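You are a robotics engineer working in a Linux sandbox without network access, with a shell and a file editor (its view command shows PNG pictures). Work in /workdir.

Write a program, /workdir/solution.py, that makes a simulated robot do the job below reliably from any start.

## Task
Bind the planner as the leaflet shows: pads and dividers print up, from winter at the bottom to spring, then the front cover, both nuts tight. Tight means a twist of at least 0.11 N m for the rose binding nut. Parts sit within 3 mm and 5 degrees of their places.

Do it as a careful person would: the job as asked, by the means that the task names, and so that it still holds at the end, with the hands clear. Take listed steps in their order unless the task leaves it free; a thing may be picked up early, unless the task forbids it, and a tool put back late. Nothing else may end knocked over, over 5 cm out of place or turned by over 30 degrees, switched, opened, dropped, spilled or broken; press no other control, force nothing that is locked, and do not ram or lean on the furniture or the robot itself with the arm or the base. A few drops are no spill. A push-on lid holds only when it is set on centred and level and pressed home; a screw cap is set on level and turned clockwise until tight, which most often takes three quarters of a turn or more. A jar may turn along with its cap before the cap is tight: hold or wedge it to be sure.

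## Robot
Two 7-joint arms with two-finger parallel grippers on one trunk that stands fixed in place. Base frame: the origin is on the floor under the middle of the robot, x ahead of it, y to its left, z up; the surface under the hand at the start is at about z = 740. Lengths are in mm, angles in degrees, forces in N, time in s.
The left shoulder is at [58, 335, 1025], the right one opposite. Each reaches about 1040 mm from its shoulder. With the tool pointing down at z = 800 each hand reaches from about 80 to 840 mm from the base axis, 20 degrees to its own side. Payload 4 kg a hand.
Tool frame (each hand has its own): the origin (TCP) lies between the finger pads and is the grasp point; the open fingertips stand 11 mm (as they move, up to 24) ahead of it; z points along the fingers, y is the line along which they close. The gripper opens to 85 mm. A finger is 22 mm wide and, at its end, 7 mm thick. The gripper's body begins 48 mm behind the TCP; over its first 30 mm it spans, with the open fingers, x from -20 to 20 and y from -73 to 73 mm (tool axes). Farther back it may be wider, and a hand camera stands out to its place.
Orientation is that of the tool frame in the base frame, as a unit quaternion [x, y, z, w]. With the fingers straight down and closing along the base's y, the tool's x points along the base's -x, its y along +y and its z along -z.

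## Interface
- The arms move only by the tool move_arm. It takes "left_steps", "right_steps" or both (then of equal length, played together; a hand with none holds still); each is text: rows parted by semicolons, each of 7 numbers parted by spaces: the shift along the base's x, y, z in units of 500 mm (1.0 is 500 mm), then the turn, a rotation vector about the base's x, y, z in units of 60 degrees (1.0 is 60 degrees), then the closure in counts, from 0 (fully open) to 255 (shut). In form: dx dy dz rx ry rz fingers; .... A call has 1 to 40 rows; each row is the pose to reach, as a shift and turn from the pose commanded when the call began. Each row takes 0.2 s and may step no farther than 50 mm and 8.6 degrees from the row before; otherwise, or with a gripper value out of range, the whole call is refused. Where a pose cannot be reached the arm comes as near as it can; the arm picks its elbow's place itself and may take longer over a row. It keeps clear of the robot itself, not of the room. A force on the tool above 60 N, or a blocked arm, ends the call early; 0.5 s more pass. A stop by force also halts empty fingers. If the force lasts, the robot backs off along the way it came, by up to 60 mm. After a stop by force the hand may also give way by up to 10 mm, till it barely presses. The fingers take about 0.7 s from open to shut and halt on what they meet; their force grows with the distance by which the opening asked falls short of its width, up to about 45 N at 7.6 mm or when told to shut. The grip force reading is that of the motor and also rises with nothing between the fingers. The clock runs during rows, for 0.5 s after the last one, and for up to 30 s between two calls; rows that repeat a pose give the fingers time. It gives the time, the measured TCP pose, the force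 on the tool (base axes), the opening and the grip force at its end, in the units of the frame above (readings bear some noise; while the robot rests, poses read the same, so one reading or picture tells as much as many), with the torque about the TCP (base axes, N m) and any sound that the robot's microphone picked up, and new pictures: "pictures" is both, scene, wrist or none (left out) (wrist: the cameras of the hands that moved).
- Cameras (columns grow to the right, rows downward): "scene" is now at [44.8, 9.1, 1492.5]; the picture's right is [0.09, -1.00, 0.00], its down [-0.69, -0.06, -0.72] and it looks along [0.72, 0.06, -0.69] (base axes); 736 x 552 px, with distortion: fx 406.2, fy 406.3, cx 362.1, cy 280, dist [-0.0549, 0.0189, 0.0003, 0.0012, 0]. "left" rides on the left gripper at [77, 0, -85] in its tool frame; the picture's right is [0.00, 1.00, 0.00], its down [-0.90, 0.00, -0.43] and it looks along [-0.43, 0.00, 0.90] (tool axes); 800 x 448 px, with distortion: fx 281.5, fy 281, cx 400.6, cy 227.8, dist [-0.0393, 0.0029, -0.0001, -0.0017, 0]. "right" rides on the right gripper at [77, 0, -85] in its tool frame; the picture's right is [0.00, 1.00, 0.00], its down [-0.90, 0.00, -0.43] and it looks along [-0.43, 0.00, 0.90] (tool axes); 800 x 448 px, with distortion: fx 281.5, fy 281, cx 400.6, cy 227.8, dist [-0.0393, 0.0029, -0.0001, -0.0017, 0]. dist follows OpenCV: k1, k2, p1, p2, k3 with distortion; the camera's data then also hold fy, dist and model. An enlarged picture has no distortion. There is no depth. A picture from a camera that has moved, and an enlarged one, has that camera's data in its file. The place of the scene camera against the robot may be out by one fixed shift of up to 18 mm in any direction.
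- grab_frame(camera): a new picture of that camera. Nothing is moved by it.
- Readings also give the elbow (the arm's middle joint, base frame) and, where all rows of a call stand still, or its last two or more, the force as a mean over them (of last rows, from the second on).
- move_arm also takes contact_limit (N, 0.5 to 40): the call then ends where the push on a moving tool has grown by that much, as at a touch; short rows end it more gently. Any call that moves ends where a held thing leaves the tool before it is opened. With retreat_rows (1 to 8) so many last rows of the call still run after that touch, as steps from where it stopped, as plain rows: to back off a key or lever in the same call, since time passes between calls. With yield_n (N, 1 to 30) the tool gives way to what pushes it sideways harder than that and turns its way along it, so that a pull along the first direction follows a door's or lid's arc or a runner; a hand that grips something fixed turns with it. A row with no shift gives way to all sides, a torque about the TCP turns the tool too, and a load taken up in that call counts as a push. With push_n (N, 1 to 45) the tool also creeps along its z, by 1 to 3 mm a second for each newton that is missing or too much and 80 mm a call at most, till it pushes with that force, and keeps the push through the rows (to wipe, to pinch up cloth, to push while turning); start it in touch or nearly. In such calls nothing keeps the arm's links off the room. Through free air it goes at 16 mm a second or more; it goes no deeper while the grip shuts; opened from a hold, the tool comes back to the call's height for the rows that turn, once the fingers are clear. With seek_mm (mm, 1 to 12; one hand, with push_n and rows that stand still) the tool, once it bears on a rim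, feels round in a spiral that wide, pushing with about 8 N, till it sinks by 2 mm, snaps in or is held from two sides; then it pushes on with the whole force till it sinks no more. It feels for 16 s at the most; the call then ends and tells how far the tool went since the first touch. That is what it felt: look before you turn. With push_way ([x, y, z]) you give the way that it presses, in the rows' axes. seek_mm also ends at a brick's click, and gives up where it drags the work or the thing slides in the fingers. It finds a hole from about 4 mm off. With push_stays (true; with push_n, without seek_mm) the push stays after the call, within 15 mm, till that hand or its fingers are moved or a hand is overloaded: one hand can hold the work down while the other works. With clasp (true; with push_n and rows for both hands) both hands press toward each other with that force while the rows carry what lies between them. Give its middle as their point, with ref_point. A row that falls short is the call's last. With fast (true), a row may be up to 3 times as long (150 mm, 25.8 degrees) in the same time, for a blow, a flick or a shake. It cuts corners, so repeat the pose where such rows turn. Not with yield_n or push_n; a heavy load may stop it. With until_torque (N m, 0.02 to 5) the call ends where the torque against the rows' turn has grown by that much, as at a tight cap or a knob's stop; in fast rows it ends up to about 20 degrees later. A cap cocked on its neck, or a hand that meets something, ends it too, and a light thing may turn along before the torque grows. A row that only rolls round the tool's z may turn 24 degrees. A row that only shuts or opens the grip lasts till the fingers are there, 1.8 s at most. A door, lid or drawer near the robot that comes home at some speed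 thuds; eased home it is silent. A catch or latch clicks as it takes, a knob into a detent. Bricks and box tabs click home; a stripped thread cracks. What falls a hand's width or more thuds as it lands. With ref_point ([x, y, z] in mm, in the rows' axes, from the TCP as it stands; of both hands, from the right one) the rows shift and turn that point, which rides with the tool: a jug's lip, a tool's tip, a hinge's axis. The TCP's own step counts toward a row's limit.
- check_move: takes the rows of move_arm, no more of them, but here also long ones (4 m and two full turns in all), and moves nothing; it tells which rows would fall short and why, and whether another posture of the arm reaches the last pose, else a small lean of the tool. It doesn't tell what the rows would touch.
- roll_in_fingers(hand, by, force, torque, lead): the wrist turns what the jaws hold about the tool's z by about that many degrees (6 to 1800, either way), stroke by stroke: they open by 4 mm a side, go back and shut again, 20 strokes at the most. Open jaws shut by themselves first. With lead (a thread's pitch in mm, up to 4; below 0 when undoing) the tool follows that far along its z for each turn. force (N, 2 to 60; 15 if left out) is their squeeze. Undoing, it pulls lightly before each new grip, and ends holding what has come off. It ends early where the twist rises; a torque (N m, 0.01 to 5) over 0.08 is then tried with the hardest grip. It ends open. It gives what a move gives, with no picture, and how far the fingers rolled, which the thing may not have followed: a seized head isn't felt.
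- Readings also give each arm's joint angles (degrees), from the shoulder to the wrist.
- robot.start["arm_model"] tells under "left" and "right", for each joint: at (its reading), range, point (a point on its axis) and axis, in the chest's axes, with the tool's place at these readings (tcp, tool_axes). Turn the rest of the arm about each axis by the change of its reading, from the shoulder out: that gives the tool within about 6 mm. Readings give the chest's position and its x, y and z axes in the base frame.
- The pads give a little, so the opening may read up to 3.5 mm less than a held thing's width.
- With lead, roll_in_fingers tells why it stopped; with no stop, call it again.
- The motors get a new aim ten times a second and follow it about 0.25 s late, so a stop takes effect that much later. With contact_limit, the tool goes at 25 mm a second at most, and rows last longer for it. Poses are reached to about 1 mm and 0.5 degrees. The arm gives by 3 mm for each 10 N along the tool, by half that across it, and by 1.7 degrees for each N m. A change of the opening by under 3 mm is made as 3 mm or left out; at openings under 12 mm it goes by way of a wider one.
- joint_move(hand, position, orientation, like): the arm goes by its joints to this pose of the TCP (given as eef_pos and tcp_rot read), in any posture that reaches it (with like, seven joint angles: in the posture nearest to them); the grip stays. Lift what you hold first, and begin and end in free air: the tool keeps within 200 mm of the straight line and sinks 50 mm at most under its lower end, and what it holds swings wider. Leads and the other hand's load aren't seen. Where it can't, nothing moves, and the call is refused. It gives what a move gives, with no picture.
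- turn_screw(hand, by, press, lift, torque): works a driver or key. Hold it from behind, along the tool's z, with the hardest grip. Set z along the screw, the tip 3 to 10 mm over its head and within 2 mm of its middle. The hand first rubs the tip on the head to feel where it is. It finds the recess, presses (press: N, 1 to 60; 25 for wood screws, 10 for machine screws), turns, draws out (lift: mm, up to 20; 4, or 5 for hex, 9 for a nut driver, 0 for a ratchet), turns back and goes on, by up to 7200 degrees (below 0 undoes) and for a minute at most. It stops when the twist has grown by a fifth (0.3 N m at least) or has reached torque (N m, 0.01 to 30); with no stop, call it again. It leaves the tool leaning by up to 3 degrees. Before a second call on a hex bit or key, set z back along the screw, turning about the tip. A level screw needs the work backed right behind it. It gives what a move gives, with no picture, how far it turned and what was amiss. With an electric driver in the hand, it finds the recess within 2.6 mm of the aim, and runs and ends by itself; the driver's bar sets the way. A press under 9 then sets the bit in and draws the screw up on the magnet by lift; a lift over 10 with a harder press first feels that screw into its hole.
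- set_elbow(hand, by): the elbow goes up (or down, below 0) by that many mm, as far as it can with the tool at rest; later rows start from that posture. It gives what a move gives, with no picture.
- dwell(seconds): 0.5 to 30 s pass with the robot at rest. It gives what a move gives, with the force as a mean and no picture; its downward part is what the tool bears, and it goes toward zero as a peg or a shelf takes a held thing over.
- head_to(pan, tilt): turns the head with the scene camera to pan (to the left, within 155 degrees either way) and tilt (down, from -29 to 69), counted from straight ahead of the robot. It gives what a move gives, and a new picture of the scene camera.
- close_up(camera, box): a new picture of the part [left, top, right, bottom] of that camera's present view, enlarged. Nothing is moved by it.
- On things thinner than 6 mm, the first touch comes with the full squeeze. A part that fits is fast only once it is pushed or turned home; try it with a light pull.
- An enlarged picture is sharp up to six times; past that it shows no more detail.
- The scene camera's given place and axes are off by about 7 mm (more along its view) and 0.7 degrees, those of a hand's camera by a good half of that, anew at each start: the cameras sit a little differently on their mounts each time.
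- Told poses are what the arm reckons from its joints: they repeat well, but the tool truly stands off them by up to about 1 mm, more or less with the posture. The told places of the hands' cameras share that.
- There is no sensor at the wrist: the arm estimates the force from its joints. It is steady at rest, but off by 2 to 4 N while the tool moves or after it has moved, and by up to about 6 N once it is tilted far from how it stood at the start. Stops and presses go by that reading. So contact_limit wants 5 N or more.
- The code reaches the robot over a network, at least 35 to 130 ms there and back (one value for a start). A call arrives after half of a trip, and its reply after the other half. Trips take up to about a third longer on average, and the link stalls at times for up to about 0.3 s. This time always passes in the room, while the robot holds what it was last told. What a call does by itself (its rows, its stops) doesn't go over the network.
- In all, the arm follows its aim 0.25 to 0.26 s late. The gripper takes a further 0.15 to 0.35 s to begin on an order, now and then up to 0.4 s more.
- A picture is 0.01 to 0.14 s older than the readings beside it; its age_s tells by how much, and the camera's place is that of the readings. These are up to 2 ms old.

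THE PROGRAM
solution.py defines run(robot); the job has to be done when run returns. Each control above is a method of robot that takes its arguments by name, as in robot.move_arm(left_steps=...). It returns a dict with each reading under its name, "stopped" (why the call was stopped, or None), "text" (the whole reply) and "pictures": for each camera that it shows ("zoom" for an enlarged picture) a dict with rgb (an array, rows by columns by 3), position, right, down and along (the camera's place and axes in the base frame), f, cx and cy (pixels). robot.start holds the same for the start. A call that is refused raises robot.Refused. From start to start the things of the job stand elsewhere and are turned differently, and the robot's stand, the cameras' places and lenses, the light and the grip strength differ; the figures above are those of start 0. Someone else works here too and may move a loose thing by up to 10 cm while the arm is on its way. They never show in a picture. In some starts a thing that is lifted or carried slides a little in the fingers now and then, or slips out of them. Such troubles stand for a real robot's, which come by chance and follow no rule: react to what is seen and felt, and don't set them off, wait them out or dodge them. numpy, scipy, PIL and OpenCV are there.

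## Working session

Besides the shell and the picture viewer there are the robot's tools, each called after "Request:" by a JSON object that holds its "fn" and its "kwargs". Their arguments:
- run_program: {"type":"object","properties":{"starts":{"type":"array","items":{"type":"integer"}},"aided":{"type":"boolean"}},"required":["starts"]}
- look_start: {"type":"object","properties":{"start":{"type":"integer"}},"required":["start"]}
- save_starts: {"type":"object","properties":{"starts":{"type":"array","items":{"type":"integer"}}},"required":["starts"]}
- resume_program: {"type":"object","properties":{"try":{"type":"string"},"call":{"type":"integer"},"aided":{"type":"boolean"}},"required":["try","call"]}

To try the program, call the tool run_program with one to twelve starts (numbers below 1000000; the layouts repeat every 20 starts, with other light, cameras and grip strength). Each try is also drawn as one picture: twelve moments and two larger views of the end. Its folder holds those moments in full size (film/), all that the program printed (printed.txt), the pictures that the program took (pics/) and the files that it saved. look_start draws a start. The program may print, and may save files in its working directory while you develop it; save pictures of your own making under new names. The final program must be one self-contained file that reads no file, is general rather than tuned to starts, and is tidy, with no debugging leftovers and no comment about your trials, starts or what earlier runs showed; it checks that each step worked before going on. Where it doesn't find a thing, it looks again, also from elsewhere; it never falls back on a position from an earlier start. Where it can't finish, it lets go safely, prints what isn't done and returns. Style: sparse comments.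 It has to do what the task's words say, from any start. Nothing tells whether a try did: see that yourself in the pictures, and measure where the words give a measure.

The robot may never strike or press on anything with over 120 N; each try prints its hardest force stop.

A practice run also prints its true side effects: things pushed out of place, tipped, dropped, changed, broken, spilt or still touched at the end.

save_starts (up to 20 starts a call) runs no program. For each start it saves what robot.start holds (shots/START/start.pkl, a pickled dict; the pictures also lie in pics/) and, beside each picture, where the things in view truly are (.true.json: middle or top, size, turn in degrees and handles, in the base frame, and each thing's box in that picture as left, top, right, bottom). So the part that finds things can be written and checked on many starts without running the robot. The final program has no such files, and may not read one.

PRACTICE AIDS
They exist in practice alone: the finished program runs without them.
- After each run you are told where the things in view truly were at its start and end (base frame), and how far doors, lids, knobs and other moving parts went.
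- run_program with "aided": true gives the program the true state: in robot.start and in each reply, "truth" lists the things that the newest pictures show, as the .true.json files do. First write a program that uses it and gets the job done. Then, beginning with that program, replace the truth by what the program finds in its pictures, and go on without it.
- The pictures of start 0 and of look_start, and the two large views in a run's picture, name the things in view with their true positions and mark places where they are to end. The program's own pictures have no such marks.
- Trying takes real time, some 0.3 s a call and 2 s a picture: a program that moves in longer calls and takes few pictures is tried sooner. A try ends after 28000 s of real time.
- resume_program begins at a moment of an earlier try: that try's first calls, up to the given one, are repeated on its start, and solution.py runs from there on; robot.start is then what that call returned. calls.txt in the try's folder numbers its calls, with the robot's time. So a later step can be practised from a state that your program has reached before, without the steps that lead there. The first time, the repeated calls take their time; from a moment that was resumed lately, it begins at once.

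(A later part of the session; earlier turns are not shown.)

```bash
        """Takes a nut that lies on its bore, at the lean that the post needs."""
        for foot in self.search_nuts(arm):
            for attempt in range(6):
                nut = self.inspect_nut(arm, foot)
                if nut is None:
                    break
                self.loose_nuts = [other for other in self.loose_nuts if np.linalg.norm(other - nut.foot) > 15]
                plan = self.plan_grip(arm, nut.foot, [lean]) if nut.bore[2] < -0.5 else None
                if plan and plan[0] > 2.5:
                    self.pick_nut(arm, nut.foot, plan)
                    return nut
                foot = self.rearrange_nut(arm, nut)
        raise Retry("no loose nut was found")

    def mount_nut(self, arm):
        """Sets a nut on the tip of the arm's post and keeps hold of it."""
        lean, start, _ = self.stroke(arm)
        nut = self.fetch_nut(arm, lean)
        held = arm.axes.T @ (nut.foot + NUT_HEIGHT * Z - arm.at)
        self.lift_nut(arm)
        axes, ahead, tip = leaning(lean, start), heading(start), self.post(arm.side)
        for attempt in range(4):
            beside = tip - 23 * ahead + (NUT_HEIGHT + 7) * Z - axes @ held
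            arm.go((beside + 12 * Z, axes), (beside, axes), step=30, settle=2)
            self.check_hold(arm, 2 * NUT_RADIUS, "nut")
            view = arm.zoom(tip - 15 * ahead + 10 * Z, 50)
            face, seen = find_nut_face(view, arm.at + arm.axes @ held, 9), find_tip(view, self.post(arm.side))
            if face is None or seen is None:
                continue
            held, tip = arm.axes.T @ (face - arm.at), seen
            for height in (4, 2.5):
                arm.go((tip + (NUT_HEIGHT + height) * Z - axes @ held, axes), step=10, settle=1)
            arm.shift(-7 * Z, step=1.5, settle=1)
            self.check_hold(arm, 2 * NUT_RADIUS, "nut")
            face = find_nut_face(arm.zoom(tip + 10 * Z, 40), arm.at + arm.axes @ held, 6)
            if face is not None and np.linalg.norm(level(face - tip)) < 1.0 and face[2] < POST_TOP + NUT_HEIGHT + 1:
                self.tips[arm.name] = tip
                return
            arm.shift(10 * Z, step=5)
        self.set_nut_aside(arm, lean, held)
        raise Retry("the nut did not go onto the post")

    def set_nut_aside(self, arm, lean, held):
        spot = self.free_spot(arm, lean)
        if spot:
            axes = leaning(lean, spot[1])
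            at = spot[0] + (NUT_HEIGHT + 8) * Z - axes @ held
            arm.go((np.r_[at[:2], arm.at[2] + 10], axes), (at, axes), step=30)

    def tighten_nut(self, arm):
        """Turns the nut clockwise, stroke by stroke, until it is down and the fingers slip at full grip."""
        lean, start, end = self.stroke(arm)
        tip = self.tips[arm.name]
        seat, heights = self.stack_top, []
        foot, loose = POST_TOP - 2, 32.0

        def pose(yaw, height):
            return nut_grip(np.r_[tip[:2], max(height, seat + 0.5)], lean, yaw)

        if arm.opening != SHUT:
            at, axes = pose(start, foot)
            arm.opening = loose
            arm.go((at + 40 * Z, axes))
            arm.feel(at, axes)
            arm.grip(SHUT)
        for count in range(64):
            if not self.holds(arm, 2 * NUT_RADIUS):
                raise Stuck("the %s nut is not between the fingers" % arm.name)
            sink = THREAD_PITCH * (start - end) / 360
            axis = tip - level(arm.axes[:, 1]) * ((tip - arm.at) @ arm.axes[:, 1])
            press = 1.5 if count < 5 else 0
            rows = []
            for share in np.linspace(0, 1, 12)[1:]:
                spin = turn(Z, (end - start) * share)
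                rows.append((axis + spin @ (arm.at - axis) - (press + sink * share) * Z, spin @ arm.axes, SHUT))
            if arm.play(rows):
                raise Retry("the stroke on the %s nut was stopped" % arm.name)
            foot -= sink
            back = [(*pose(yaw, foot), loose) for yaw in np.linspace(end, start, 6)[1:]]
            if arm.play([(arm.at, arm.axes, loose)] + back + back[-1:], fast=True):
                raise Retry("the fingers caught on the %s nut" % arm.name)
            if count % 4 == 0:
                face = find_nut_face(arm.zoom(tip, 40), np.r_[tip[:2], max(foot, seat) + NUT_HEIGHT], 5)
                if face is None or np.linalg.norm(level(face - tip)) > 3:
                    raise Stuck("the %s nut is not on its post" % arm.name)
                heights.append(face[2] - NUT_HEIGHT)
                if foot < seat - 2 * sink and heights[-2] - heights[-1] < 0.4 and heights[-1] < seat + 2.5:
                    arm.shift(45 * Z, step=15)
                    return self.withdraw(arm)
            arm.grip(SHUT)
        raise Stuck("the %s nut does not come down" % arm.name)


def run(robot):
    job = Job(robot)
    try:
        job.work()
        print("The planner is bound.")
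    except Stuck as trouble:
        job.clear_hands()
        print("Stopped: %s. Not done: %s." % (trouble, ", ".join(job.to_do)))
E
cat > dbg.py <<'E'


# ======== development logging
import time as _time, traceback as _tb
np.set_printoptions(precision=2, suppress=True, linewidth=250)
_N = [0]
def _short(v):
    if isinstance(v, (tuple, list)) and not hasattr(v, "_fields"): return "(" + ", ".join(_short(x) for x in list(v)[:5]) + ")"
    if isinstance(v, dict): return "{..}"
    if isinstance(v, (float, np.floating)): return "%.2f" % v
    if isinstance(v, Sheet): return v.name
    if isinstance(v, Arm): return v.name
    if isinstance(v, np.ndarray): return str(v).replace("\n", "")
    if isinstance(v, (Job, Rack, View)): return "-"
    return str(v)
def _wrap(f, name, before=False):
    def g(*a, **k):
        if before: print("##", name, _short(a[1:]))
        r = f(*a, **k)
        if not before or r is not None: print("   =", name, _short(r))
        return r
    return g
for _n in "find_jig calibrate find_slots find_edge find_holes find_tip sheet_rise shows_print find_nuts find_nut_face shows_bore find_nut_on_edge".split():
    globals()[_n] = _wrap(globals()[_n], _n)
for _n in "survey bind carry_sheet thread_sheet mount_nut tighten_nut inspect_nut pick_nut rearrange_nut clear_hands refind_rack free_spot".split():
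    if hasattr(Job, _n): setattr(Job, _n, _wrap(getattr(Job, _n), _n, True))
class _Robot:
    def __init__(s, r): s._r = r; s.start = r.start; s.Refused = r.Refused
    def __getattr__(s, n):
        f = getattr(s._r, n)
        def g(**k):
            try: r = f(**k)
            except s.Refused as e: print("REFUSED", n, e); raise
            _N[0] += 1
            h = k.get("hand") or ("left" if "left_steps" in k else "right" if "right_steps" in k else None)
            if h:
                g_ = lambda key: np.array(r[h + "_" + key])
                print("%3d t=%.1f %s %s p%s q%s F%s T%s w%.1f g%.0f %s" % (_N[0], r["clock"], n[:4], h[0], g_("eef_pos"), g_("joint angles").round().astype(int), g_("wrist_force"), g_("ft_torque"), g_("gripper_width"), g_("finger_force"), "STOP " + r["stopped"] if r["stopped"] else ""))
                for line in r["text"].splitlines():
                    if any(w in line for w in ("heard", "sound", "crack", "thud", "click")): print("   SOUND", line)
            else: print("%3d pic %s %s" % (_N[0], n, k.get("camera")))
            s.truth = r.get("truth")
            return r
        return g
_calibrate = calibrate
def calibrate(views, eyes, *a):
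    r = _calibrate(views, eyes, *a)
    print("EYES", [(e.mount.round(3).tolist(), e.gain.round(3).tolist()) for e in eyes]); return r
_run = run
def run(robot): _run(_Robot(robot))
E
cat sol.py dbg.py > ../solution.py; python3 -c "import sys; sys.path.insert(0,'..'); import solution"; wc -l sol.py; awk 'length>120' sol.py | wc -l
```

```text
1097 sol.py
0
```

```bash
cd /workdir && wc -l dev/sol.py dev/dbg.py solution.py && sed -n 1,420p dev/sol.py
```

```text
  1097 dev/sol.py
    50 dev/dbg.py
  1147 solution.py
  2294 total
"""Binds the season planner: nine sheets onto the two posts, then both nuts."""
from collections import namedtuple

import cv2
import numpy as np
from scipy.optimize import least_squares, linear_sum_assignment
from scipy.spatial.transform import Rotation

X, Y, Z = np.eye(3)

# Sizes in mm, heights in the base frame.
TABLE = 740.0
JIG_TOP, POST_TOP, SLOT_FLOOR = TABLE + 38, TABLE + 77, TABLE + 8
BACK_COVER = np.array([113.0, 158.0])
POST_AHEAD, POST_GAP, SLOT_PITCH = 41.5, 80.0, 40.0
NUT_RADIUS, NUT_FACE, NUT_HEIGHT, THREAD_PITCH = 11.5, 10.52, 12.0, 1.0

Sheet = namedtuple("Sheet", "name colour length depth thick")
SEASONS = {"winter": "blue", "autumn": "orange", "summer": "yellow", "spring": "green"}
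PADS = [Sheet(season + " pad", colour, 150, 105, 5) for season, colour in SEASONS.items()]
DIVIDERS = [Sheet(season + " divider", colour, 150, 105, 2) for season, colour in SEASONS.items()]
FRONT_COVER = Sheet("front cover", "pink", 158, 113, 3)
ORDER = [sheet for pair in zip(PADS, DIVIDERS) for sheet in pair] + [FRONT_COVER]

# Colour: hue, its full and its last tolerance, least and full chroma.
COLOURS = {
    "orange": (24, 8, 16, 0.1, 0.45), "yellow": (50, 10, 20, 0.1, 0.4), "green": (130, 25, 55, 0.04, 0.2),
    "blue": (218, 15, 40, 0.12, 0.36), "pink": (338, 15, 35, 0.1, 0.35), "gold": (41, 10, 20, 0.15, 0.4),
    "rose": (17, 10, 20, 0.03, 0.14),
}
TABLE_TINT = np.array([0.83, 1.0, 1.2])

# The hand, in tool axes.
CAMERA = np.array([77.0, 0.0, -85.0])
WRIST, FINGERTIP, FINGER_HALF = 309.5, 23.7, 11.0
REACH = 710.0
SHUT = 0.0
ELBOW_UP = [7, 45, 0, 70, 0, 70, -7]


class Retry(Exception):
    """A step did not work and may be tried again."""


class Stuck(Exception):
    """The job cannot be finished."""


# ---------------------------------------------------------------- geometry

def unit(v):
    return np.asarray(v, float) / np.linalg.norm(v)


def turn(axis, degrees):
    return Rotation.from_rotvec(unit(axis) * degrees, degrees=True).as_matrix()


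def turn_between(start, end):
    return Rotation.from_matrix(end @ start.T).as_rotvec(degrees=True)


def heading(degrees):
    return turn(Z, degrees) @ X


def bearing(v):
    return np.degrees(np.arctan2(v[1], v[0]))


def level(v):
    return v * (1, 1, 0)


def frame(z, y):
    return np.column_stack([np.cross(y, z), y, z])


def leaning(lean, yaw=0.0):
    """Tool pointing down, tipped forward by `lean`, with its camera on the far side."""
    return turn(Z, yaw) @ turn(Y, -lean) @ frame(-Z, -Y)


def plane(origin, a, b, half_a, half_b, step):
    """Grid of points, rows along a and columns along b."""
    rows, cols = (np.arange(-round(h / step), round(h / step) + 1) * step for h in (half_a, half_b))
    return origin + rows[:, None, None] * a + cols[None, :, None] * b


def ramp(values, low, high):
    return np.clip((values - low) / (high - low), 0, 1)


def peak(score):
    return np.unravel_index(np.argmax(score), score.shape)


def disc(radius, step, inner=-1.0):
    span = np.arange(-np.ceil(radius / step), np.ceil(radius / step) + 1) * step
    r = np.hypot(span[:, None], span)
    mask = ((r <= radius) & (r >= inner)).astype(np.float32)
    return mask / mask.sum()


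# ---------------------------------------------------------------- pictures

class Eye:
    """Corrections for one camera: its mount (shift and turn in camera axes) and its colour gains."""

    def __init__(self):
        self.mount, self.gain = np.zeros(6), np.ones(3, np.float32)

    def balance(self, view):
        grid = plane(np.array([700, 0, TABLE]), X, Y, 160, 450, 4)
        seen = view.sample(cv2.GaussianBlur(view.raw, (0, 0), 2), grid)[view.sees(grid)]
        seen = seen[(seen.min(1) > 0.12) & (seen.max(1) < 0.95)]
        tints = np.log(seen / seen[:, 1:2] / TABLE_TINT)[:, ::2]
        counts, reds, blues = np.histogram2d(*tints.T, 60, [[-0.6, 0.6]] * 2)
        row, col = peak(cv2.GaussianBlur(counts, (0, 0), 1.5))
        gain = np.exp(-np.array([reds[row] + 0.01, 0, blues[col] + 0.01]))
        self.gain = (gain / gain.mean()).astype(np.float32)


class View:
    """A picture with its camera."""

    def __init__(self, picture, eye):
        self.eye = eye
        self.raw = np.asarray(picture["rgb"], np.float32) / 255
        self.size = np.array(self.raw.shape[1::-1])
        self.told_at = np.array(picture["position"], float)
        axes = np.array([picture[key] for key in ("right", "down", "along")], float).T
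        self.told_axes = Rotation.from_matrix(axes).as_matrix()
        self.focal = np.array([picture["f"], picture.get("fy") or picture["f"]], float)
        self.centre = np.array([picture["cx"], picture["cy"]], float)
        self.dist = np.zeros(5) if picture.get("dist") is None else np.array(picture["dist"], float)

    @property
    def at(self):
        return self.told_at + self.told_axes @ self.eye.mount[:3]

    @property
    def axes(self):
        return self.told_axes @ Rotation.from_rotvec(self.eye.mount[3:], degrees=True).as_matrix()

    def rgb(self, blur=0.7):
        return cv2.GaussianBlur(self.raw * self.eye.gain, (0, 0), blur)

    def project(self, points):
        d = (np.asarray(points, float) - self.at) @ self.axes
        x, y = (np.clip(d[..., i] / np.maximum(d[..., 2], 1), -2, 2) for i in (0, 1))
        k1, k2, p1, p2, k3 = self.dist
        r = x * x + y * y
        g = 1 + r * (k1 + r * (k2 + r * k3))
        bent = [x * g + 2 * p1 * x * y + p2 * (r + 2 * x * x), y * g + p1 * (r + 2 * y * y) + 2 * p2 * x * y]
        return self.centre + self.focal * np.stack(bent, -1)

    def sees(self, points, margin=2):
        uv = self.project(points)
        return np.all((uv > margin) & (uv < self.size - 1 - margin), axis=-1)

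    def sample(self, image, points):
        """The image at a rows x columns array of points."""
        uv = self.project(points).astype(np.float32)
        return cv2.remap(image, uv[..., 0], uv[..., 1], cv2.INTER_LINEAR)

    def likeness(self, colour):
        hue, saturation, value = cv2.split(cv2.cvtColor(self.rgb(), cv2.COLOR_RGB2HSV))
        middle, near, far, least, full = COLOURS[colour]
        off = np.abs((hue - middle + 180) % 360 - 180)
        return (ramp(off, far, near) * ramp(saturation * value, least, full)).astype(np.float32)

    def rescaled(self, points, factor):
        """The points moved along their lines of sight."""
        return self.at + (points - self.at) * factor


def find_jig(views):
    """Middle and yaw of the pink back cover, or None."""
    grid = plane(np.array([720, 0, JIG_TOP]), X, Y, 300, 450, 2)
    best, found = 0.7, None
    for view in views:
        pink = (view.sample(view.likeness("pink"), grid) > 0.5).astype(np.uint8)
        pink = cv2.morphologyEx(pink, cv2.MORPH_OPEN, np.ones((5, 5), np.uint8))
        for outline in cv2.findContours(pink, cv2.RETR_EXTERNAL, cv2.CHAIN_APPROX_NONE)[0]:
            (col, row), size, angle = cv2.minAreaRect(outline)
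            size = 2 * np.array(size) + 2
            fit = 4 * cv2.contourArea(outline) / size.prod() - np.abs(np.sort(size) / BACK_COVER - 1).sum()
            if fit > best:
                yaw = -angle + (90 if size[0] < size[1] else 0)
                best, found = fit, (grid[0, 0] + 2 * (row * X + col * Y), (yaw + 90) % 180 - 90)
    return found


def cover_rim(view, centre, yaw):
    """Points on the back cover's outline as the view sees it, and their outward normals."""
    spots = []
    for sign in (-1, 1):
        spots += [(sign * BACK_COVER[0] / 2, s, 0, sign, 0, 0) for s in np.linspace(-58, 58, 16)]
        spots += [(s, sign * BACK_COVER[1] / 2, 0, 0, sign, 0) for s in np.linspace(-36, 36, 12)]
    points, normals = np.array(spots).reshape(-1, 2, 3).transpose(1, 0, 2) @ turn(Z, yaw).T
    facing = np.sum((view.at - centre - points) * normals, 1) > 0
    return centre + points - FRONT_COVER.thick * facing[:, None] * Z, normals


def mark_rim(view, centre, yaw, reach):
    """Where the picture shows that outline: which points, their pixels, and mm per pixel across it."""
    rgb = view.rgb(0.5)
    pink = np.minimum(rgb[..., 0], rgb[..., 2] + 0.1) - rgb[..., 1]
    points, normals = cover_rim(view, centre, yaw)
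    offsets = np.linspace(-reach, reach, 81)
    rays = points[:, None] + offsets[None, :, None] * normals[:, None]
    profiles = view.sample(pink, rays)
    slopes = cv2.GaussianBlur(np.gradient(profiles, axis=1), (0, 1), 2.5)
    used = (profiles[:, :6].mean(1) > 0.08) & (profiles[:, -6:].mean(1) < 0.03) & view.sees(rays).all(1)
    points = (points + offsets[np.argmin(slopes, 1), None] * normals)[used]
    along = view.project(points + np.cross(Z, normals[used])) - view.project(points)
    return used, view.project(points), along[:, ::-1] * (1, -1) / np.sum(along ** 2, 1, keepdims=True)


def calibrate(views, eyes, centre, yaw):
    """Fits the jig's pose and the cameras' mounts to the back cover's outline; also gives the misfit."""
    prior = state = np.r_[centre, yaw, 0, np.zeros(6 * len(eyes))]
    spread = np.r_[50, 50, 1, 20, 0.5, np.tile([3, 3, 5, 0.4, 0.4, 0.4], len(eyes))]

    def misfit(values, marks):
        for eye, mount in zip(eyes, values[5:].reshape(-1, 6)):
            eye.mount = mount.copy()
        parts = []
        for view, (used, pixels, across) in zip(views, marks):
            points, normals = cover_rim(view, values[:3], values[3])
            parts.append(np.sum((view.project((points + values[4] * normals)[used]) - pixels) * across, 1))
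        return np.r_[np.concatenate(parts) / 2, (values - prior) / spread]

    for reach in (18, 6, 3):
        marks = [mark_rim(view, state[:3], state[3], reach) for view in views]
        state = least_squares(misfit, state, args=(marks,), loss="soft_l1", f_scale=0.3).x
        errors = 2 * np.abs(misfit(state, marks)[:-len(state)])
    enough = np.mean([used.mean() for used, _, _ in marks]) > 0.4
    return np.r_[state[:2], JIG_TOP], state[3], np.median(errors) if enough else np.inf


def edge_scores(views, likes, sheet, centre, yaw, reach, step):
    """How well the top edge of the sheet, standing at each place round `centre`, fits the views."""
    along, across = heading(yaw), heading(yaw + 90)
    origin = np.r_[centre[:2], SLOT_FLOOR + sheet.depth]
    half, rim = round(sheet.length / 2 / step), round((sheet.length / 2 + 8) / step)
    grid = plane(origin, along, across, (round(reach[0] / step) + rim) * step, reach[1], step)
    rows = np.arange(rim, len(grid) - rim)
    gap = max(2.0, 1.5 * step)
    total = 0
    for view, like in zip(views, likes):
        side = np.clip((view.at - grid[0]) @ across / 3, -1, 1)
        inner = view.sample(like, grid - side[:, None] * across * max(0, sheet.thick - gap) / 2)
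        low, high = (view.sample(like, grid + s * across * (sheet.thick + gap) / 2) for s in (-1, 1))
        sums = np.cumsum(inner - (low * (1 + side) + high * (1 - side)) / 2, 0)
        total = total + 2 * (sums[rows + half] - sums[rows - half]) - (sums[rows + rim] - sums[rows - rim])
    return (total / (2 * half * len(views))).astype(np.float32), grid[rows]


def find_slots(views, slots, centre, yaws, reach, step=2.0):
    """Best place for a row of slots, given as offset: sheets it may hold. Score, middle, yaw, single scores."""
    sheets = [sheet for sheet in ORDER if any(sheet in options for options in slots.values())]
    likes = {sheet: [view.likeness(sheet.colour) for view in views] for sheet in sheets}
    margin = round(max(map(abs, slots)) / step)
    best = (-np.inf,)
    for yaw in yaws:
        maps = {}
        for sheet in sheets:
            score, places = edge_scores(views, likes[sheet], sheet, centre, yaw, (reach, reach + margin * step), step)
            maps[sheet] = (score + cv2.dilate(score, np.ones((1, 3), np.uint8))) / 2
        cols = np.arange(margin, places.shape[1] - margin)
        each = {(u, sheet): maps[sheet][:, cols + round(u / step)] for u in slots for sheet in slots[u]}
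        total = np.mean([np.max([each[u, sheet] for sheet in slots[u]], 0) for u in slots], 0)
        row, col = peak(total)
        if total[row, col] > best[0]:
            best = total[row, col], places[row, cols[col]], yaw, {key: s[row, col] for key, s in each.items()}
    return best


def find_edge(view, sheet, centre, yaw):
    """One standing sheet near that place: score, middle of its top edge, yaw."""
    likes = [view.likeness(sheet.colour)]
    best = (-np.inf,)
    for trial in yaw + np.arange(-5, 5.1, 0.5):
        score, places = edge_scores([view], likes, sheet, centre, trial, (20, 14), 0.5)
        if score.max() > best[0]:
            best = score.max(), places[peak(score)], trial
    return best


def fit_rim(view, centre, a, b, radii):
    """Circle where the plain colour at radii[0] ends on the way to radii[-1]: middle, radius, share found."""
    angles = np.linspace(0, 2 * np.pi, 48, endpoint=False)
    spokes = np.column_stack([np.cos(angles), np.sin(angles)])
    smooth = view.rgb(1.0)
    for _ in range(2):
        profiles = view.sample(smooth, centre + (spokes @ [a, b])[:, None] * radii[None, :, None])
        slope = np.linalg.norm(np.gradient(profiles, axis=1), axis=2)
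        crest = (slope >= np.roll(slope, 1, 1)) & (slope >= np.roll(slope, -1, 1))
        crest &= slope > np.maximum(0.3 * slope.max(1, keepdims=True), 0.2 * np.median(slope.max(1)))
        found = radii[np.argmax(crest, 1)]
        fit = least_squares(lambda c, rim: np.linalg.norm(rim - c[:2], axis=1) - c[2], [0, 0, np.median(found)],
                            args=(spokes * found[:, None],), loss="cauchy", f_scale=0.15)
        centre = centre + fit.x[:2] @ [a, b]
    return centre, fit.x[2], np.mean(np.abs(fit.fun) < 0.3)


def find_holes(view, middle, a, b):
    """The two punched holes near `middle` in the plane of a and b, in the order of b, or None."""
    step = 0.5
    grid = plane(middle, a, b, 34, 72, step)
    flat = view.sample(view.rgb(1.2), grid)
    square = np.sum(flat ** 2, 2)
    ring, core = disc(7, step, 5), disc(3.5, step)
    around = cv2.filter2D(flat, -1, ring)
    rough = cv2.filter2D(square, -1, ring) - np.sum(around ** 2, 2)
    unlike = cv2.filter2D(square, -1, core) + np.sum(around * (around - 2 * cv2.filter2D(flat, -1, core)), 2)
    score = np.sqrt(np.maximum(unlike, 0)) / (np.sqrt(np.maximum(rough, 0)) + 0.04) * view.sees(grid, 20)
    best, found = 2.5, None
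    for rows in range(-50, 51):
        cols = round(np.sqrt((POST_GAP / step) ** 2 - rows ** 2))
        low, high = max(0, -rows), len(score) - max(0, rows)
        pair = np.minimum(score[low:high, :-cols], score[low + rows:high + rows, cols:])
        row, col = peak(pair)
        if pair[row, col] > best:
            best, found = pair[row, col], (grid[low + row, col], grid[low + row + rows, col + cols])
    if found is None:
        return None
    holes = np.array([fit_rim(view, hole, a, b, np.linspace(6, 2, 41))[0] for hole in found])
    gap = np.linalg.norm(holes[1] - holes[0])
    return view.rescaled(holes, POST_GAP / gap) if abs(gap - POST_GAP) < 4 else None


def find_tip(view, guess):
    """Middle of a post's gold tip near `guess`, or None."""
    step, below = 0.1, 2.0
    grid = plane(guess - below * Z, X, Y, 9, 9, step)
    gold = view.sample(view.likeness("gold"), grid)
    ring = disc(4.2, step, 3.2)
    span = (np.arange(len(ring)) - len(ring) // 2) * step
    away = unit(level(guess - view.at))
    ring *= span[:, None] * away[0] + span * away[1] > -1.5
    score = cv2.filter2D(gold, -1, disc(2.9, step)) - cv2.filter2D(gold, -1, ring / ring.sum())
    return grid[peak(score)] + below * Z if score.max() > 0.5 else None


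def sheet_rise(view, sheet, middle, a, b):
    """How far the sheet's face lies above the plane through its holes' `middle`, told by its width."""
    offsets = np.linspace(-8, 8, 65)
    width = sheet.length + 0.5
    for sign in (-1, 1):
        points = middle + np.linspace(-8, 3, 12)[:, None] * a + sign * sheet.length / 2 * b
        profile = view.sample(view.rgb(), points[:, None] + sign * offsets[None, :, None] * b).mean(0)
        unlike = np.linalg.norm(profile - profile[:8].mean(0), axis=1)
        width += offsets[np.argmax(unlike > max(0.06, 0.35 * unlike[:52].max()))]
    return (view.at[2] - middle[2]) * (1 - sheet.length / width)


def shows_print(view, middle, a, b):
    face = view.sample(view.rgb(), plane(middle - 38 * a, a, b, 20, 50, 1))
    margin = np.median(view.sample(view.rgb(), plane(middle, a, b, 3, 25, 1)), (0, 1))
    return np.mean(np.linalg.norm(face - margin, axis=2) > 0.22) > 0.08


def find_nuts(views, floor):
    """Nut-sized rose spots resting at that height, as (score, place), the best first."""
    step = 1.5
    grid = plane(np.array([700, 0, floor + 8]), X, Y, 240, 480, step)
    scores, seen = [], []
    for view in views:
        rose = view.sample(view.likeness("rose"), grid)
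        score = cv2.filter2D(rose, -1, disc(10, step)) - 1.5 * cv2.filter2D(rose, -1, disc(23, step, 17))
        seen.append(view.sees(grid, 8))
        scores.append(np.maximum(score, 0) * seen[-1])
    score = cv2.GaussianBlur(np.sum(scores, 0) / np.maximum(np.sum(seen, 0), 1), (0, 0), 1)
    spots = np.argwhere((score == cv2.dilate(score, np.ones((17, 17), np.uint8))) & (score > 0.4))
    return sorted(((score[tuple(s)], grid[tuple(s)] - 8 * Z) for s in spots), key=lambda spot: -spot[0])


def find_nut_face(view, guess, reach):
    """Middle of a nut's round upper face near `guess`, or None."""
    step = 0.25
    rim = round(13 / step)
    grid = plane(guess, X, Y, reach + 13, reach + 13, step)
    flat = cv2.GaussianBlur(view.sample(view.rgb(), grid), (0, 0), 1.3)
    slope = np.sqrt(sum(np.sum(np.gradient(flat, axis=k) ** 2, 2) for k in (0, 1)))
    slope = np.minimum(slope / 0.02, 1).astype(np.float32)
    rose = view.sample(view.likeness("rose"), grid)
    score = cv2.filter2D(slope, -1, disc(12, step, 10)) + cv2.filter2D(rose - slope, -1, disc(8.5, step, 4.5))
    score = score[rim:-rim, rim:-rim]
    centre, radius, share = fit_rim(view, grid[rim:-rim, rim:-rim][peak(score)], X, Y, np.linspace(7.5, 13, 111))
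    if score.max() < 0.9 or share < 0.55 or not 9 < radius < 12.5:
        return None
    return view.rescaled(centre, NUT_FACE / radius)


def shows_bore(view, middle, a, b):
    """Whether the nut's face in the plane of a and b is the one with the threaded hole."""
    grid = plane(middle, a, b, 8, 8, 0.25)
    light, r = view.sample(view.rgb(), grid).sum(2), np.linalg.norm(grid - middle, axis=2)
    return np.percentile(light[r < 3.5], 25) < 0.65 * np.median(light[(r > 5) & (r < 8)])


def find_nut_on_edge(view, guess):
    """Middle and axis of a nut that stands on its rim near `guess`, or None."""
    step = 0.25
    grid = plane(guess, X, Y, 26, 26, step)
    rgb = view.sample(view.rgb(), grid)
    warm = cv2.morphologyEx((rgb[..., 0] > 1.1 * rgb[..., 2]).astype(np.uint8), cv2.MORPH_CLOSE, np.ones((7, 7)))
    for outline in cv2.findContours(warm, cv2.RETR_EXTERNAL, cv2.CHAIN_APPROX_NONE)[0]:
        (col, row), size, angle = cv2.minAreaRect(outline)
        if 10 < min(size) * step < 18 and 19 < max(size) * step < 27:
            return grid[0, 0] + step * (row * X + col * Y), heading(-angle + (90 if size[0] < size[1] else 0))
    return None


# ---------------------------------------------------------------- arms

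class Arm:
```

```bash
cd /workdir && sed -n 420,800p dev/sol.py
```

```text
class Arm:
    """One arm with its hand and camera. Poses are (place, axes) of the tool in the base frame."""

    def __init__(self, robot, name):
        self.robot, self.name = robot, name
        self.side = 1 if name == "left" else -1
        self.shoulder = np.array([58, 335 * self.side, 1025.0])
        self.reply, self.opening = robot.start, 85.0
        self.eye = Eye()
        self.lens = View(robot.start["pictures"][name], self.eye)
        self.lens_at = self.axes.T @ (self.lens.told_at - self.at)
        self.lens_axes = self.axes.T @ self.lens.told_axes

    def read(self, key):
        return np.array(self.reply[self.name + "_" + key], float)

    @property
    def at(self):
        return self.read("eef_pos")

    @property
    def axes(self):
        return Rotation.from_quat(self.read("tcp_rot")).as_matrix()

    @property
    def width(self):
        return float(self.read("gripper_width"))

    def reaches(self, at, axes):
        return 330 < np.linalg.norm(at - WRIST * axes[:, 2] - self.shoulder) < REACH

    def facing(self, point):
        return bearing(point - self.shoulder)

    def play(self, rows, **options):
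        """Runs rows of (place, axes, opening); gives the reason for a stop, or None."""
        at, axes = self.at, self.axes
        for first in range(0, len(rows), 40):
            text = []
            for place, turned, opening in rows[first:first + 40]:
                numbers = np.r_[(place - at) / 500, turn_between(axes, turned) / 60]
                text.append(" ".join("%.6f" % v for v in numbers) + " %d" % round(255 * (1 - opening / 85)))
            self.reply = self.robot.move_arm(**{self.name + "_steps": ";".join(text)}, **options)
            at, axes, self.opening = place, turned, opening
            if self.reply["stopped"]:
                break
        return self.reply["stopped"]

    def path(self, poses, step, swing=8.3):
        at, axes, rows = self.at, self.axes, []
        for place, turned in poses:
            spin = turn_between(axes, turned)
            count = int(np.ceil(max(np.linalg.norm(place - at) / step, np.linalg.norm(spin) / swing, 1)))
            for share in np.arange(1, count + 1) / count:
                between = Rotation.from_rotvec(spin * share, degrees=True).as_matrix() @ axes
                rows.append((at + (place - at) * share, between, self.opening))
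            at, axes = place, turned
        return rows

    def go(self, *poses, step=40, settle=0):
        """Moves through the poses in free air."""
        rows = self.path(poses, step)
        stopped = self.play(rows + rows[-1:] * settle)
        if stopped or np.linalg.norm(self.at - poses[-1][0]) > 12:
            raise Retry("the %s hand did not arrive (%s)" % (self.name, stopped or "out of reach"))

    def shift(self, by, **options):
        self.go((self.at + by, self.axes), **options)

    def feel(self, at, axes, limit=8, step=5):
        """Moves slowly toward a pose; tells whether something stopped the hand."""
        return bool(self.play(self.path([(at, axes)], step), contact_limit=limit))

    def grip(self, opening):
        self.play([(self.at, self.axes, opening)])

    def park(self):
        """Goes to the waiting place at its own side, with the elbow up."""
        at, axes = np.array([590, 280 * self.side, 1010.0]), leaning(0)
        for attempt in range(2):
            try:
                self.reply = self.robot.joint_move(hand=self.name, position=at.tolist(), like=ELBOW_UP,
                                                   orientation=Rotation.from_matrix(axes).as_quat().tolist())
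                break
            except self.robot.Refused:
                self.go((at, axes))
        if np.linalg.norm(self.at - at) > 12:
            raise Retry("the %s hand did not reach its waiting place" % self.name)

    def aim(self, camera_at, axes):
        """Brings the camera to that place, with the fingers out of its way."""
        self.opening = 85.0
        self.go((camera_at - axes @ CAMERA, axes), settle=2)

    def look(self):
        return View(self.robot.grab_frame(camera=self.name)["pictures"][self.name], self.eye)

    def zoom(self, point, half_width):
        lens = self.lens
        lens.told_at, lens.told_axes = self.at + self.axes @ self.lens_at, self.axes @ self.lens_axes
        half = half_width * lens.focal[0] / ((point - lens.at) @ lens.axes[:, 2]) * lens.size / lens.size[0]
        half = np.minimum(half, lens.size / 2)
        middle = np.clip(lens.project(point), half, lens.size - half)
        box = np.r_[np.maximum(middle - half, 0), np.minimum(middle + half, lens.size)]
        return View(self.robot.close_up(camera=self.name, box=box.tolist())["pictures"]["zoom"], self.eye)


def hand_points(opening):
    """Points on the outside of the hand, in tool axes."""
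    inner = opening / 2
    layers = [(FINGERTIP, 11, inner, inner + 7), (14, 11, inner, inner + 13), (0, 11, inner, inner + 13),
              (-14, 14, inner, inner + 18), (-30, 20, 0, inner + 34), (-48, 20, 0, 68), (-78, 38, 0, 68)]
    points = [(x, sign * y, z) for z, half, low, high in layers for x in (-half, 0, half)
              for y in np.linspace(low, high, 3) for sign in (-1, 1)]
    points += [(x, y, z) for x, z in ((-60, -75), (-60, -100), (60, -72), (92, -75)) for y in (-30, 0, 30)]
    return np.array(points)


def nut_grip(foot, lean, yaw, back=2.5):
    """Pose that takes a nut by its rim: the fingers' near corners just clear its floor, `back` behind its axis."""
    axes = leaning(lean, yaw)
    corner = foot - back * heading(yaw) + (1.5 + max(0, -2 * FINGER_HALF * axes[2, 0])) * Z
    return corner + FINGER_HALF * axes[:, 0] - FINGERTIP * axes[:, 2], axes


class Rack:
    """A rack of standing sheets, served by the arm on its side."""

    def __init__(self, arm, sheets, centre, yaw):
        self.arm, self.centre, self.yaw = arm, centre, yaw
        self.slots = sheets
        self.half_length = SLOT_PITCH * len(sheets) / 2 + 8
        self.print_side = -arm.side

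    def place_of(self, sheet):
        return np.r_[self.centre[:2], SLOT_FLOOR + sheet.depth] + self.slots[sheet] * heading(self.yaw + 90)

    def boxes(self):
        along, across, foot = heading(self.yaw), heading(self.yaw + 90), np.r_[self.centre[:2], 0]
        rails = [(foot + s * 56 * along, self.yaw, (12, self.half_length), TABLE + 35) for s in (-1, 1)]
        ends = [(foot + s * (self.half_length - 8) * across, self.yaw, (68, 10), TABLE + 64) for s in (-1, 1)]
        return rails + ends


Nut = namedtuple("Nut", "foot bore")


# ---------------------------------------------------------------- the job

class Job:
    def __init__(self, robot):
        self.robot = robot
        self.arms = [Arm(robot, "left"), Arm(robot, "right")]
        self.to_do = [sheet.name for sheet in ORDER] + ["left nut", "right nut"]
        self.stack_top = JIG_TOP
        self.jig, self.jig_yaw = None, 0.0
        self.racks, self.tips, self.loose_nuts = [], {}, []

    def work(self):
        self.persist(self.survey)
        for sheet in ORDER:
            self.persist(self.bind, sheet)
            self.to_do.remove(sheet.name)
        for arm in self.arms:
            self.persist(self.mount_nut, arm, tries=10)
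            self.persist(self.tighten_nut, arm)
            self.to_do.remove(arm.name + " nut")

    def persist(self, step, *args, tries=6):
        for attempt in range(tries):
            try:
                return step(*args)
            except (Retry, self.robot.Refused) as trouble:
                reason = str(trouble)
                print("Trying again:", reason)
                self.clear_hands()
        raise Stuck(reason)

    def other(self, arm):
        return self.arms[arm is self.arms[0]]

    def post(self, side):
        return self.jig + turn(Z, self.jig_yaw) @ (POST_AHEAD, side * POST_GAP / 2, POST_TOP - JIG_TOP)

    def clear_hands(self):
        """Sets down what the hands hold and parks them, the higher one first."""
        for arm in sorted(self.arms, key=lambda a: -a.at[2]):
            try:
                if arm.opening == SHUT and arm.width > 1:
                    arm.feel(np.r_[arm.at[:2], TABLE + 20], arm.axes, limit=6)
                    arm.grip(arm.width + 9)
                    arm.shift(-45 * arm.axes[:, 2], step=10)
                elif arm.axes[2, 2] > -0.5:
                    arm.shift(-40 * arm.axes[:, 2], step=10)
                self.withdraw(arm)
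            except (Retry, self.robot.Refused) as trouble:
                print("While clearing the hands:", trouble)

    def withdraw(self, arm):
        if arm.at[2] < 955:
            back = -50 * heading(arm.facing(arm.at)) * (arm.at[0] > 680)
            arm.go((arm.at + 25 * Z, arm.axes), (np.r_[(arm.at + back)[:2], 960], arm.axes))
        arm.opening = 85.0
        arm.park()

    # ------------------------------------------------------------ finding things

    def overview(self, arm, y, x=610):
        arm.aim(np.array([x, y, 1120.0]), leaning(28))
        return arm.look()

    def watch_posts(self, arm):
        arm.aim(np.r_[min(self.post(0)[0] - 5, 810), self.jig[1], 1045], leaning(28))

    def survey(self):
        """Finds the jig, calibrates the hand cameras on it, and reads the racks."""
        for arm in self.arms:
            arm.park()
        views = {arm: [self.overview(arm, 150 * arm.side)] for arm in self.arms}
        for arm in self.arms:
            arm.eye.mount = np.zeros(6)
            arm.eye.balance(views[arm][0])
        found = find_jig(sum(views.values(), []))
        for arm in self.arms:
            found = found or find_jig([self.overview(arm, 300 * arm.side, 660)])
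        if not found:
            raise Retry("the jig was not found")
        self.jig, self.jig_yaw = found
        for arm in self.arms:
            views[arm] += [self.overview(arm, self.jig[1] + arm.side * out, 630) for out in (260, 380)]
        outlines, close = [views[arm][0] for arm in self.arms], {}
        for arm in self.arms:
            for swing in (-45, 45):
                yaw = arm.facing(self.jig) + swing * arm.side
                arm.aim(self.jig - 104 * heading(yaw) + 245 * Z, leaning(35, yaw))
                outlines.append(arm.zoom(self.jig, 160))
            self.watch_posts(arm)
            outlines.append(arm.zoom(self.jig, 130))
            close[arm] = arm.zoom(self.post(0), 65)
            self.withdraw(arm)
        self.jig, self.jig_yaw, misfit = calibrate(outlines, [arm.eye for arm in self.arms], *found)
        if misfit > 0.8:
            raise Retry("the views of the jig disagree")
        for arm in self.arms:
            tips = [find_tip(close[arm], self.post(side)) for side in (-1, 1)]
            if any(tip is None for tip in tips) or abs(np.linalg.norm(tips[1] - tips[0]) - POST_GAP) > 2:
                raise Retry("the posts were not found")
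            self.tips[arm] = close[arm].rescaled(np.array(tips), POST_GAP / np.linalg.norm(tips[1] - tips[0]))
        self.racks = self.read_racks(views, self.arms) or self.read_racks(views, self.arms[::-1])
        if not self.racks:
            raise Retry("the racks were not found")

    def read_racks(self, views, arms):
        racks = []
        for arm, sheets in zip(arms, (DIVIDERS + [FRONT_COVER], PADS)):
            offsets = (np.arange(len(sheets)) - (len(sheets) - 1) / 2) * SLOT_PITCH
            near = np.array([700, self.jig[1] + 280 * arm.side])
            _, centre, yaw, each = find_slots(views[arm], dict.fromkeys(offsets, sheets), near,
                                              np.arange(-51, 52, 3), 160)
            scores = np.array([[each[offset, sheet] for offset in offsets] for sheet in sheets])
            rows, cols = linear_sum_assignment(-scores)
            if scores[rows, cols].mean() < 0.18 or scores[rows, cols].min() < 0.04:
                return None
            racks.append(Rack(arm, dict(zip(sheets, offsets[cols])), centre, yaw))
        return racks

    def refind_rack(self, rack):
        """Looks for a rack that is not where it was, by the sheets still in it."""
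        arm = rack.arm
        self.withdraw(arm)
        views = [self.overview(arm, rack.centre[1] + arm.side * out, 630) for out in (-120, 0, 70)]
        slots = {offset: [sheet] for sheet, offset in rack.slots.items() if sheet.name in self.to_do}
        score, centre, yaw, _ = find_slots(views, slots, rack.centre, rack.yaw + np.arange(-36, 37, 3), 130)
        if score > 0.15:
            rack.centre, rack.yaw = centre, yaw

    # ------------------------------------------------------------ sheets

    def bind(self, sheet):
        rack = next(rack for rack in self.racks if sheet in rack.slots)
        arm = rack.arm
        hold = self.pick_sheet(rack, sheet)
        hold = self.carry_sheet(arm, sheet, hold)
        self.thread_sheet(rack, sheet, hold)

    def edge_grip(self, arm, top, yaw):
        for lean in range(25):
            axes = leaning(lean, yaw)
            if arm.reaches(top + 50 * Z - 3 * axes[:, 2], axes):
                break
        return top - 3 * axes[:, 2], axes

    def pick_sheet(self, rack, sheet):
        """Lifts the sheet from its slot; gives its holes' middle and its axes in the tool frame."""
        arm = rack.arm
        top, yaw = rack.place_of(sheet), rack.yaw
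        for attempt in range(6):
            at, axes = self.edge_grip(arm, top, yaw)
            arm.opening = 85.0
            arm.go((at + 48 * Z, axes), settle=2)
            score, seen, seen_yaw = find_edge(arm.look(), sheet, top, yaw)
            if score < 0.35:
                self.refind_rack(rack)
                top, yaw = rack.place_of(sheet), rack.yaw
                continue
            steady = abs((seen - top) @ heading(yaw + 90)) < 4 and abs(seen_yaw - yaw) < 3
            top, yaw = seen, seen_yaw
            if steady:
                break
        else:
            raise Retry("the %s was not found in its rack" % sheet.name)
        rack.yaw = yaw
        rack.centre = top - rack.slots[sheet] * heading(yaw + 90)
        at, axes = self.edge_grip(arm, top, yaw)
        arm.opening = 26.0
        arm.go((at + 48 * Z, axes), settle=3)
        if arm.feel(at, axes):
            raise Retry("the fingers met something above the %s" % sheet.name)
        score, seen, _ = find_edge(arm.look(), sheet, top, yaw)
        if score < 0.2 or abs((seen - top) @ heading(yaw + 90)) > 3:
            raise Retry("the %s is not between the fingers" % sheet.name)
        arm.grip(SHUT)
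        if not self.holds(arm, sheet.thick):
            arm.grip(26.0)
            raise Retry("the fingers did not close on the %s" % sheet.name)
        holes = top - (sheet.depth / 2 + POST_AHEAD) * Z
        hold = arm.axes.T @ (holes - arm.at), arm.axes.T @ frame(rack.print_side * heading(yaw + 90), -Z)
        above = arm.at + 138 * Z
        pulls = [pull for pull in range(0, 140, 10) if arm.reaches(above - pull * heading(yaw), arm.axes)]
        arm.shift(36 * Z, step=12)
        self.check_hold(arm, sheet.thick, sheet.name)
        arm.go((above - min(pulls, default=140) * heading(yaw), arm.axes), step=30)
        self.check_hold(arm, sheet.thick, sheet.name)
        return hold

    @staticmethod
    def holds(arm, size):
        return max(0.8, size - 3.5) < arm.width < size + 2

    def check_hold(self, arm, size, name):
        if arm.width < max(0.8, size - 3.5):
            raise Retry("the %s slipped from the fingers" % name)

    def tilt(self, sheet):
        """Axes of a sheet on its way down the posts: the near edge is high, to make room for a finger."""
        return turn(Z, self.jig_yaw) @ turn(Y, 9 if sheet.thick > 3 else 11) @ frame(Z, X)

    def sheet_pose(self, sheet, hold, holes):
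        axes = self.tilt(sheet) @ hold[1].T
        return holes - axes @ hold[0], axes

    def carry_sheet(self, arm, sheet, hold):
        """Swings the sheet level in the arm's own plane, clear of the racks, and brings it over the posts."""
        out = arm.facing(np.array([610, self.jig[1], 0]))
        final = self.sheet_pose(sheet, hold, self.post(0) + 16 * Z)
        upright = leaning(0, out + 90 * np.sign(final[1][1, 0]))
        poses = [(np.r_[(arm.shoulder + 615 * heading(out))[:2], 995], upright)]
        for pitch, reach, height in ((27, 640, 990), (54, 670, 960), (80, 700, 915)):
            poses.append((np.r_[(arm.shoulder + reach * heading(out))[:2], height],
                          turn(heading(out + 90), -pitch) @ upright))
        arm.go(*poses, (final[0] + 55 * Z, final[1]), final)
        self.check_hold(arm, sheet.thick, sheet.name)
        return hold

    def thread_sheet(self, rack, sheet, hold):
        """Lines the holes up with the posts under the other hand's camera, lowers the sheet and lets go."""
        arm, watcher = rack.arm, self.other(rack.arm)
        self.watch_posts(watcher)
        tips = self.tips[watcher]
        a, b = self.tilt(sheet)[:, 1], -self.tilt(sheet)[:, 0]
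        face = sheet.thick / 2 * Z
        low = np.r_[tips.mean(0)[:2], max(self.stack_top + (6 if sheet.thick > 3 else 3.5), TABLE + 56)] + face
        for attempt in range(4):
            hold = self.line_up(arm, watcher, sheet, hold)
            arm.feel(*self.sheet_pose(sheet, hold, low), step=3)
            self.check_hold(arm, sheet.thick, sheet.name)
            rise = sheet_rise(watcher.zoom(self.post(0) - 20 * X, 105), sheet, low + face, a, b)
            if -6 < rise < POST_TOP - 1 - (low + face)[2] and arm.at[2] < self.sheet_pose(sheet, hold, low)[0][2] + 4:
                break
            arm.go(self.sheet_pose(sheet, hold, np.r_[low[:2], POST_TOP + 10]), step=8, settle=1)
        else:
```

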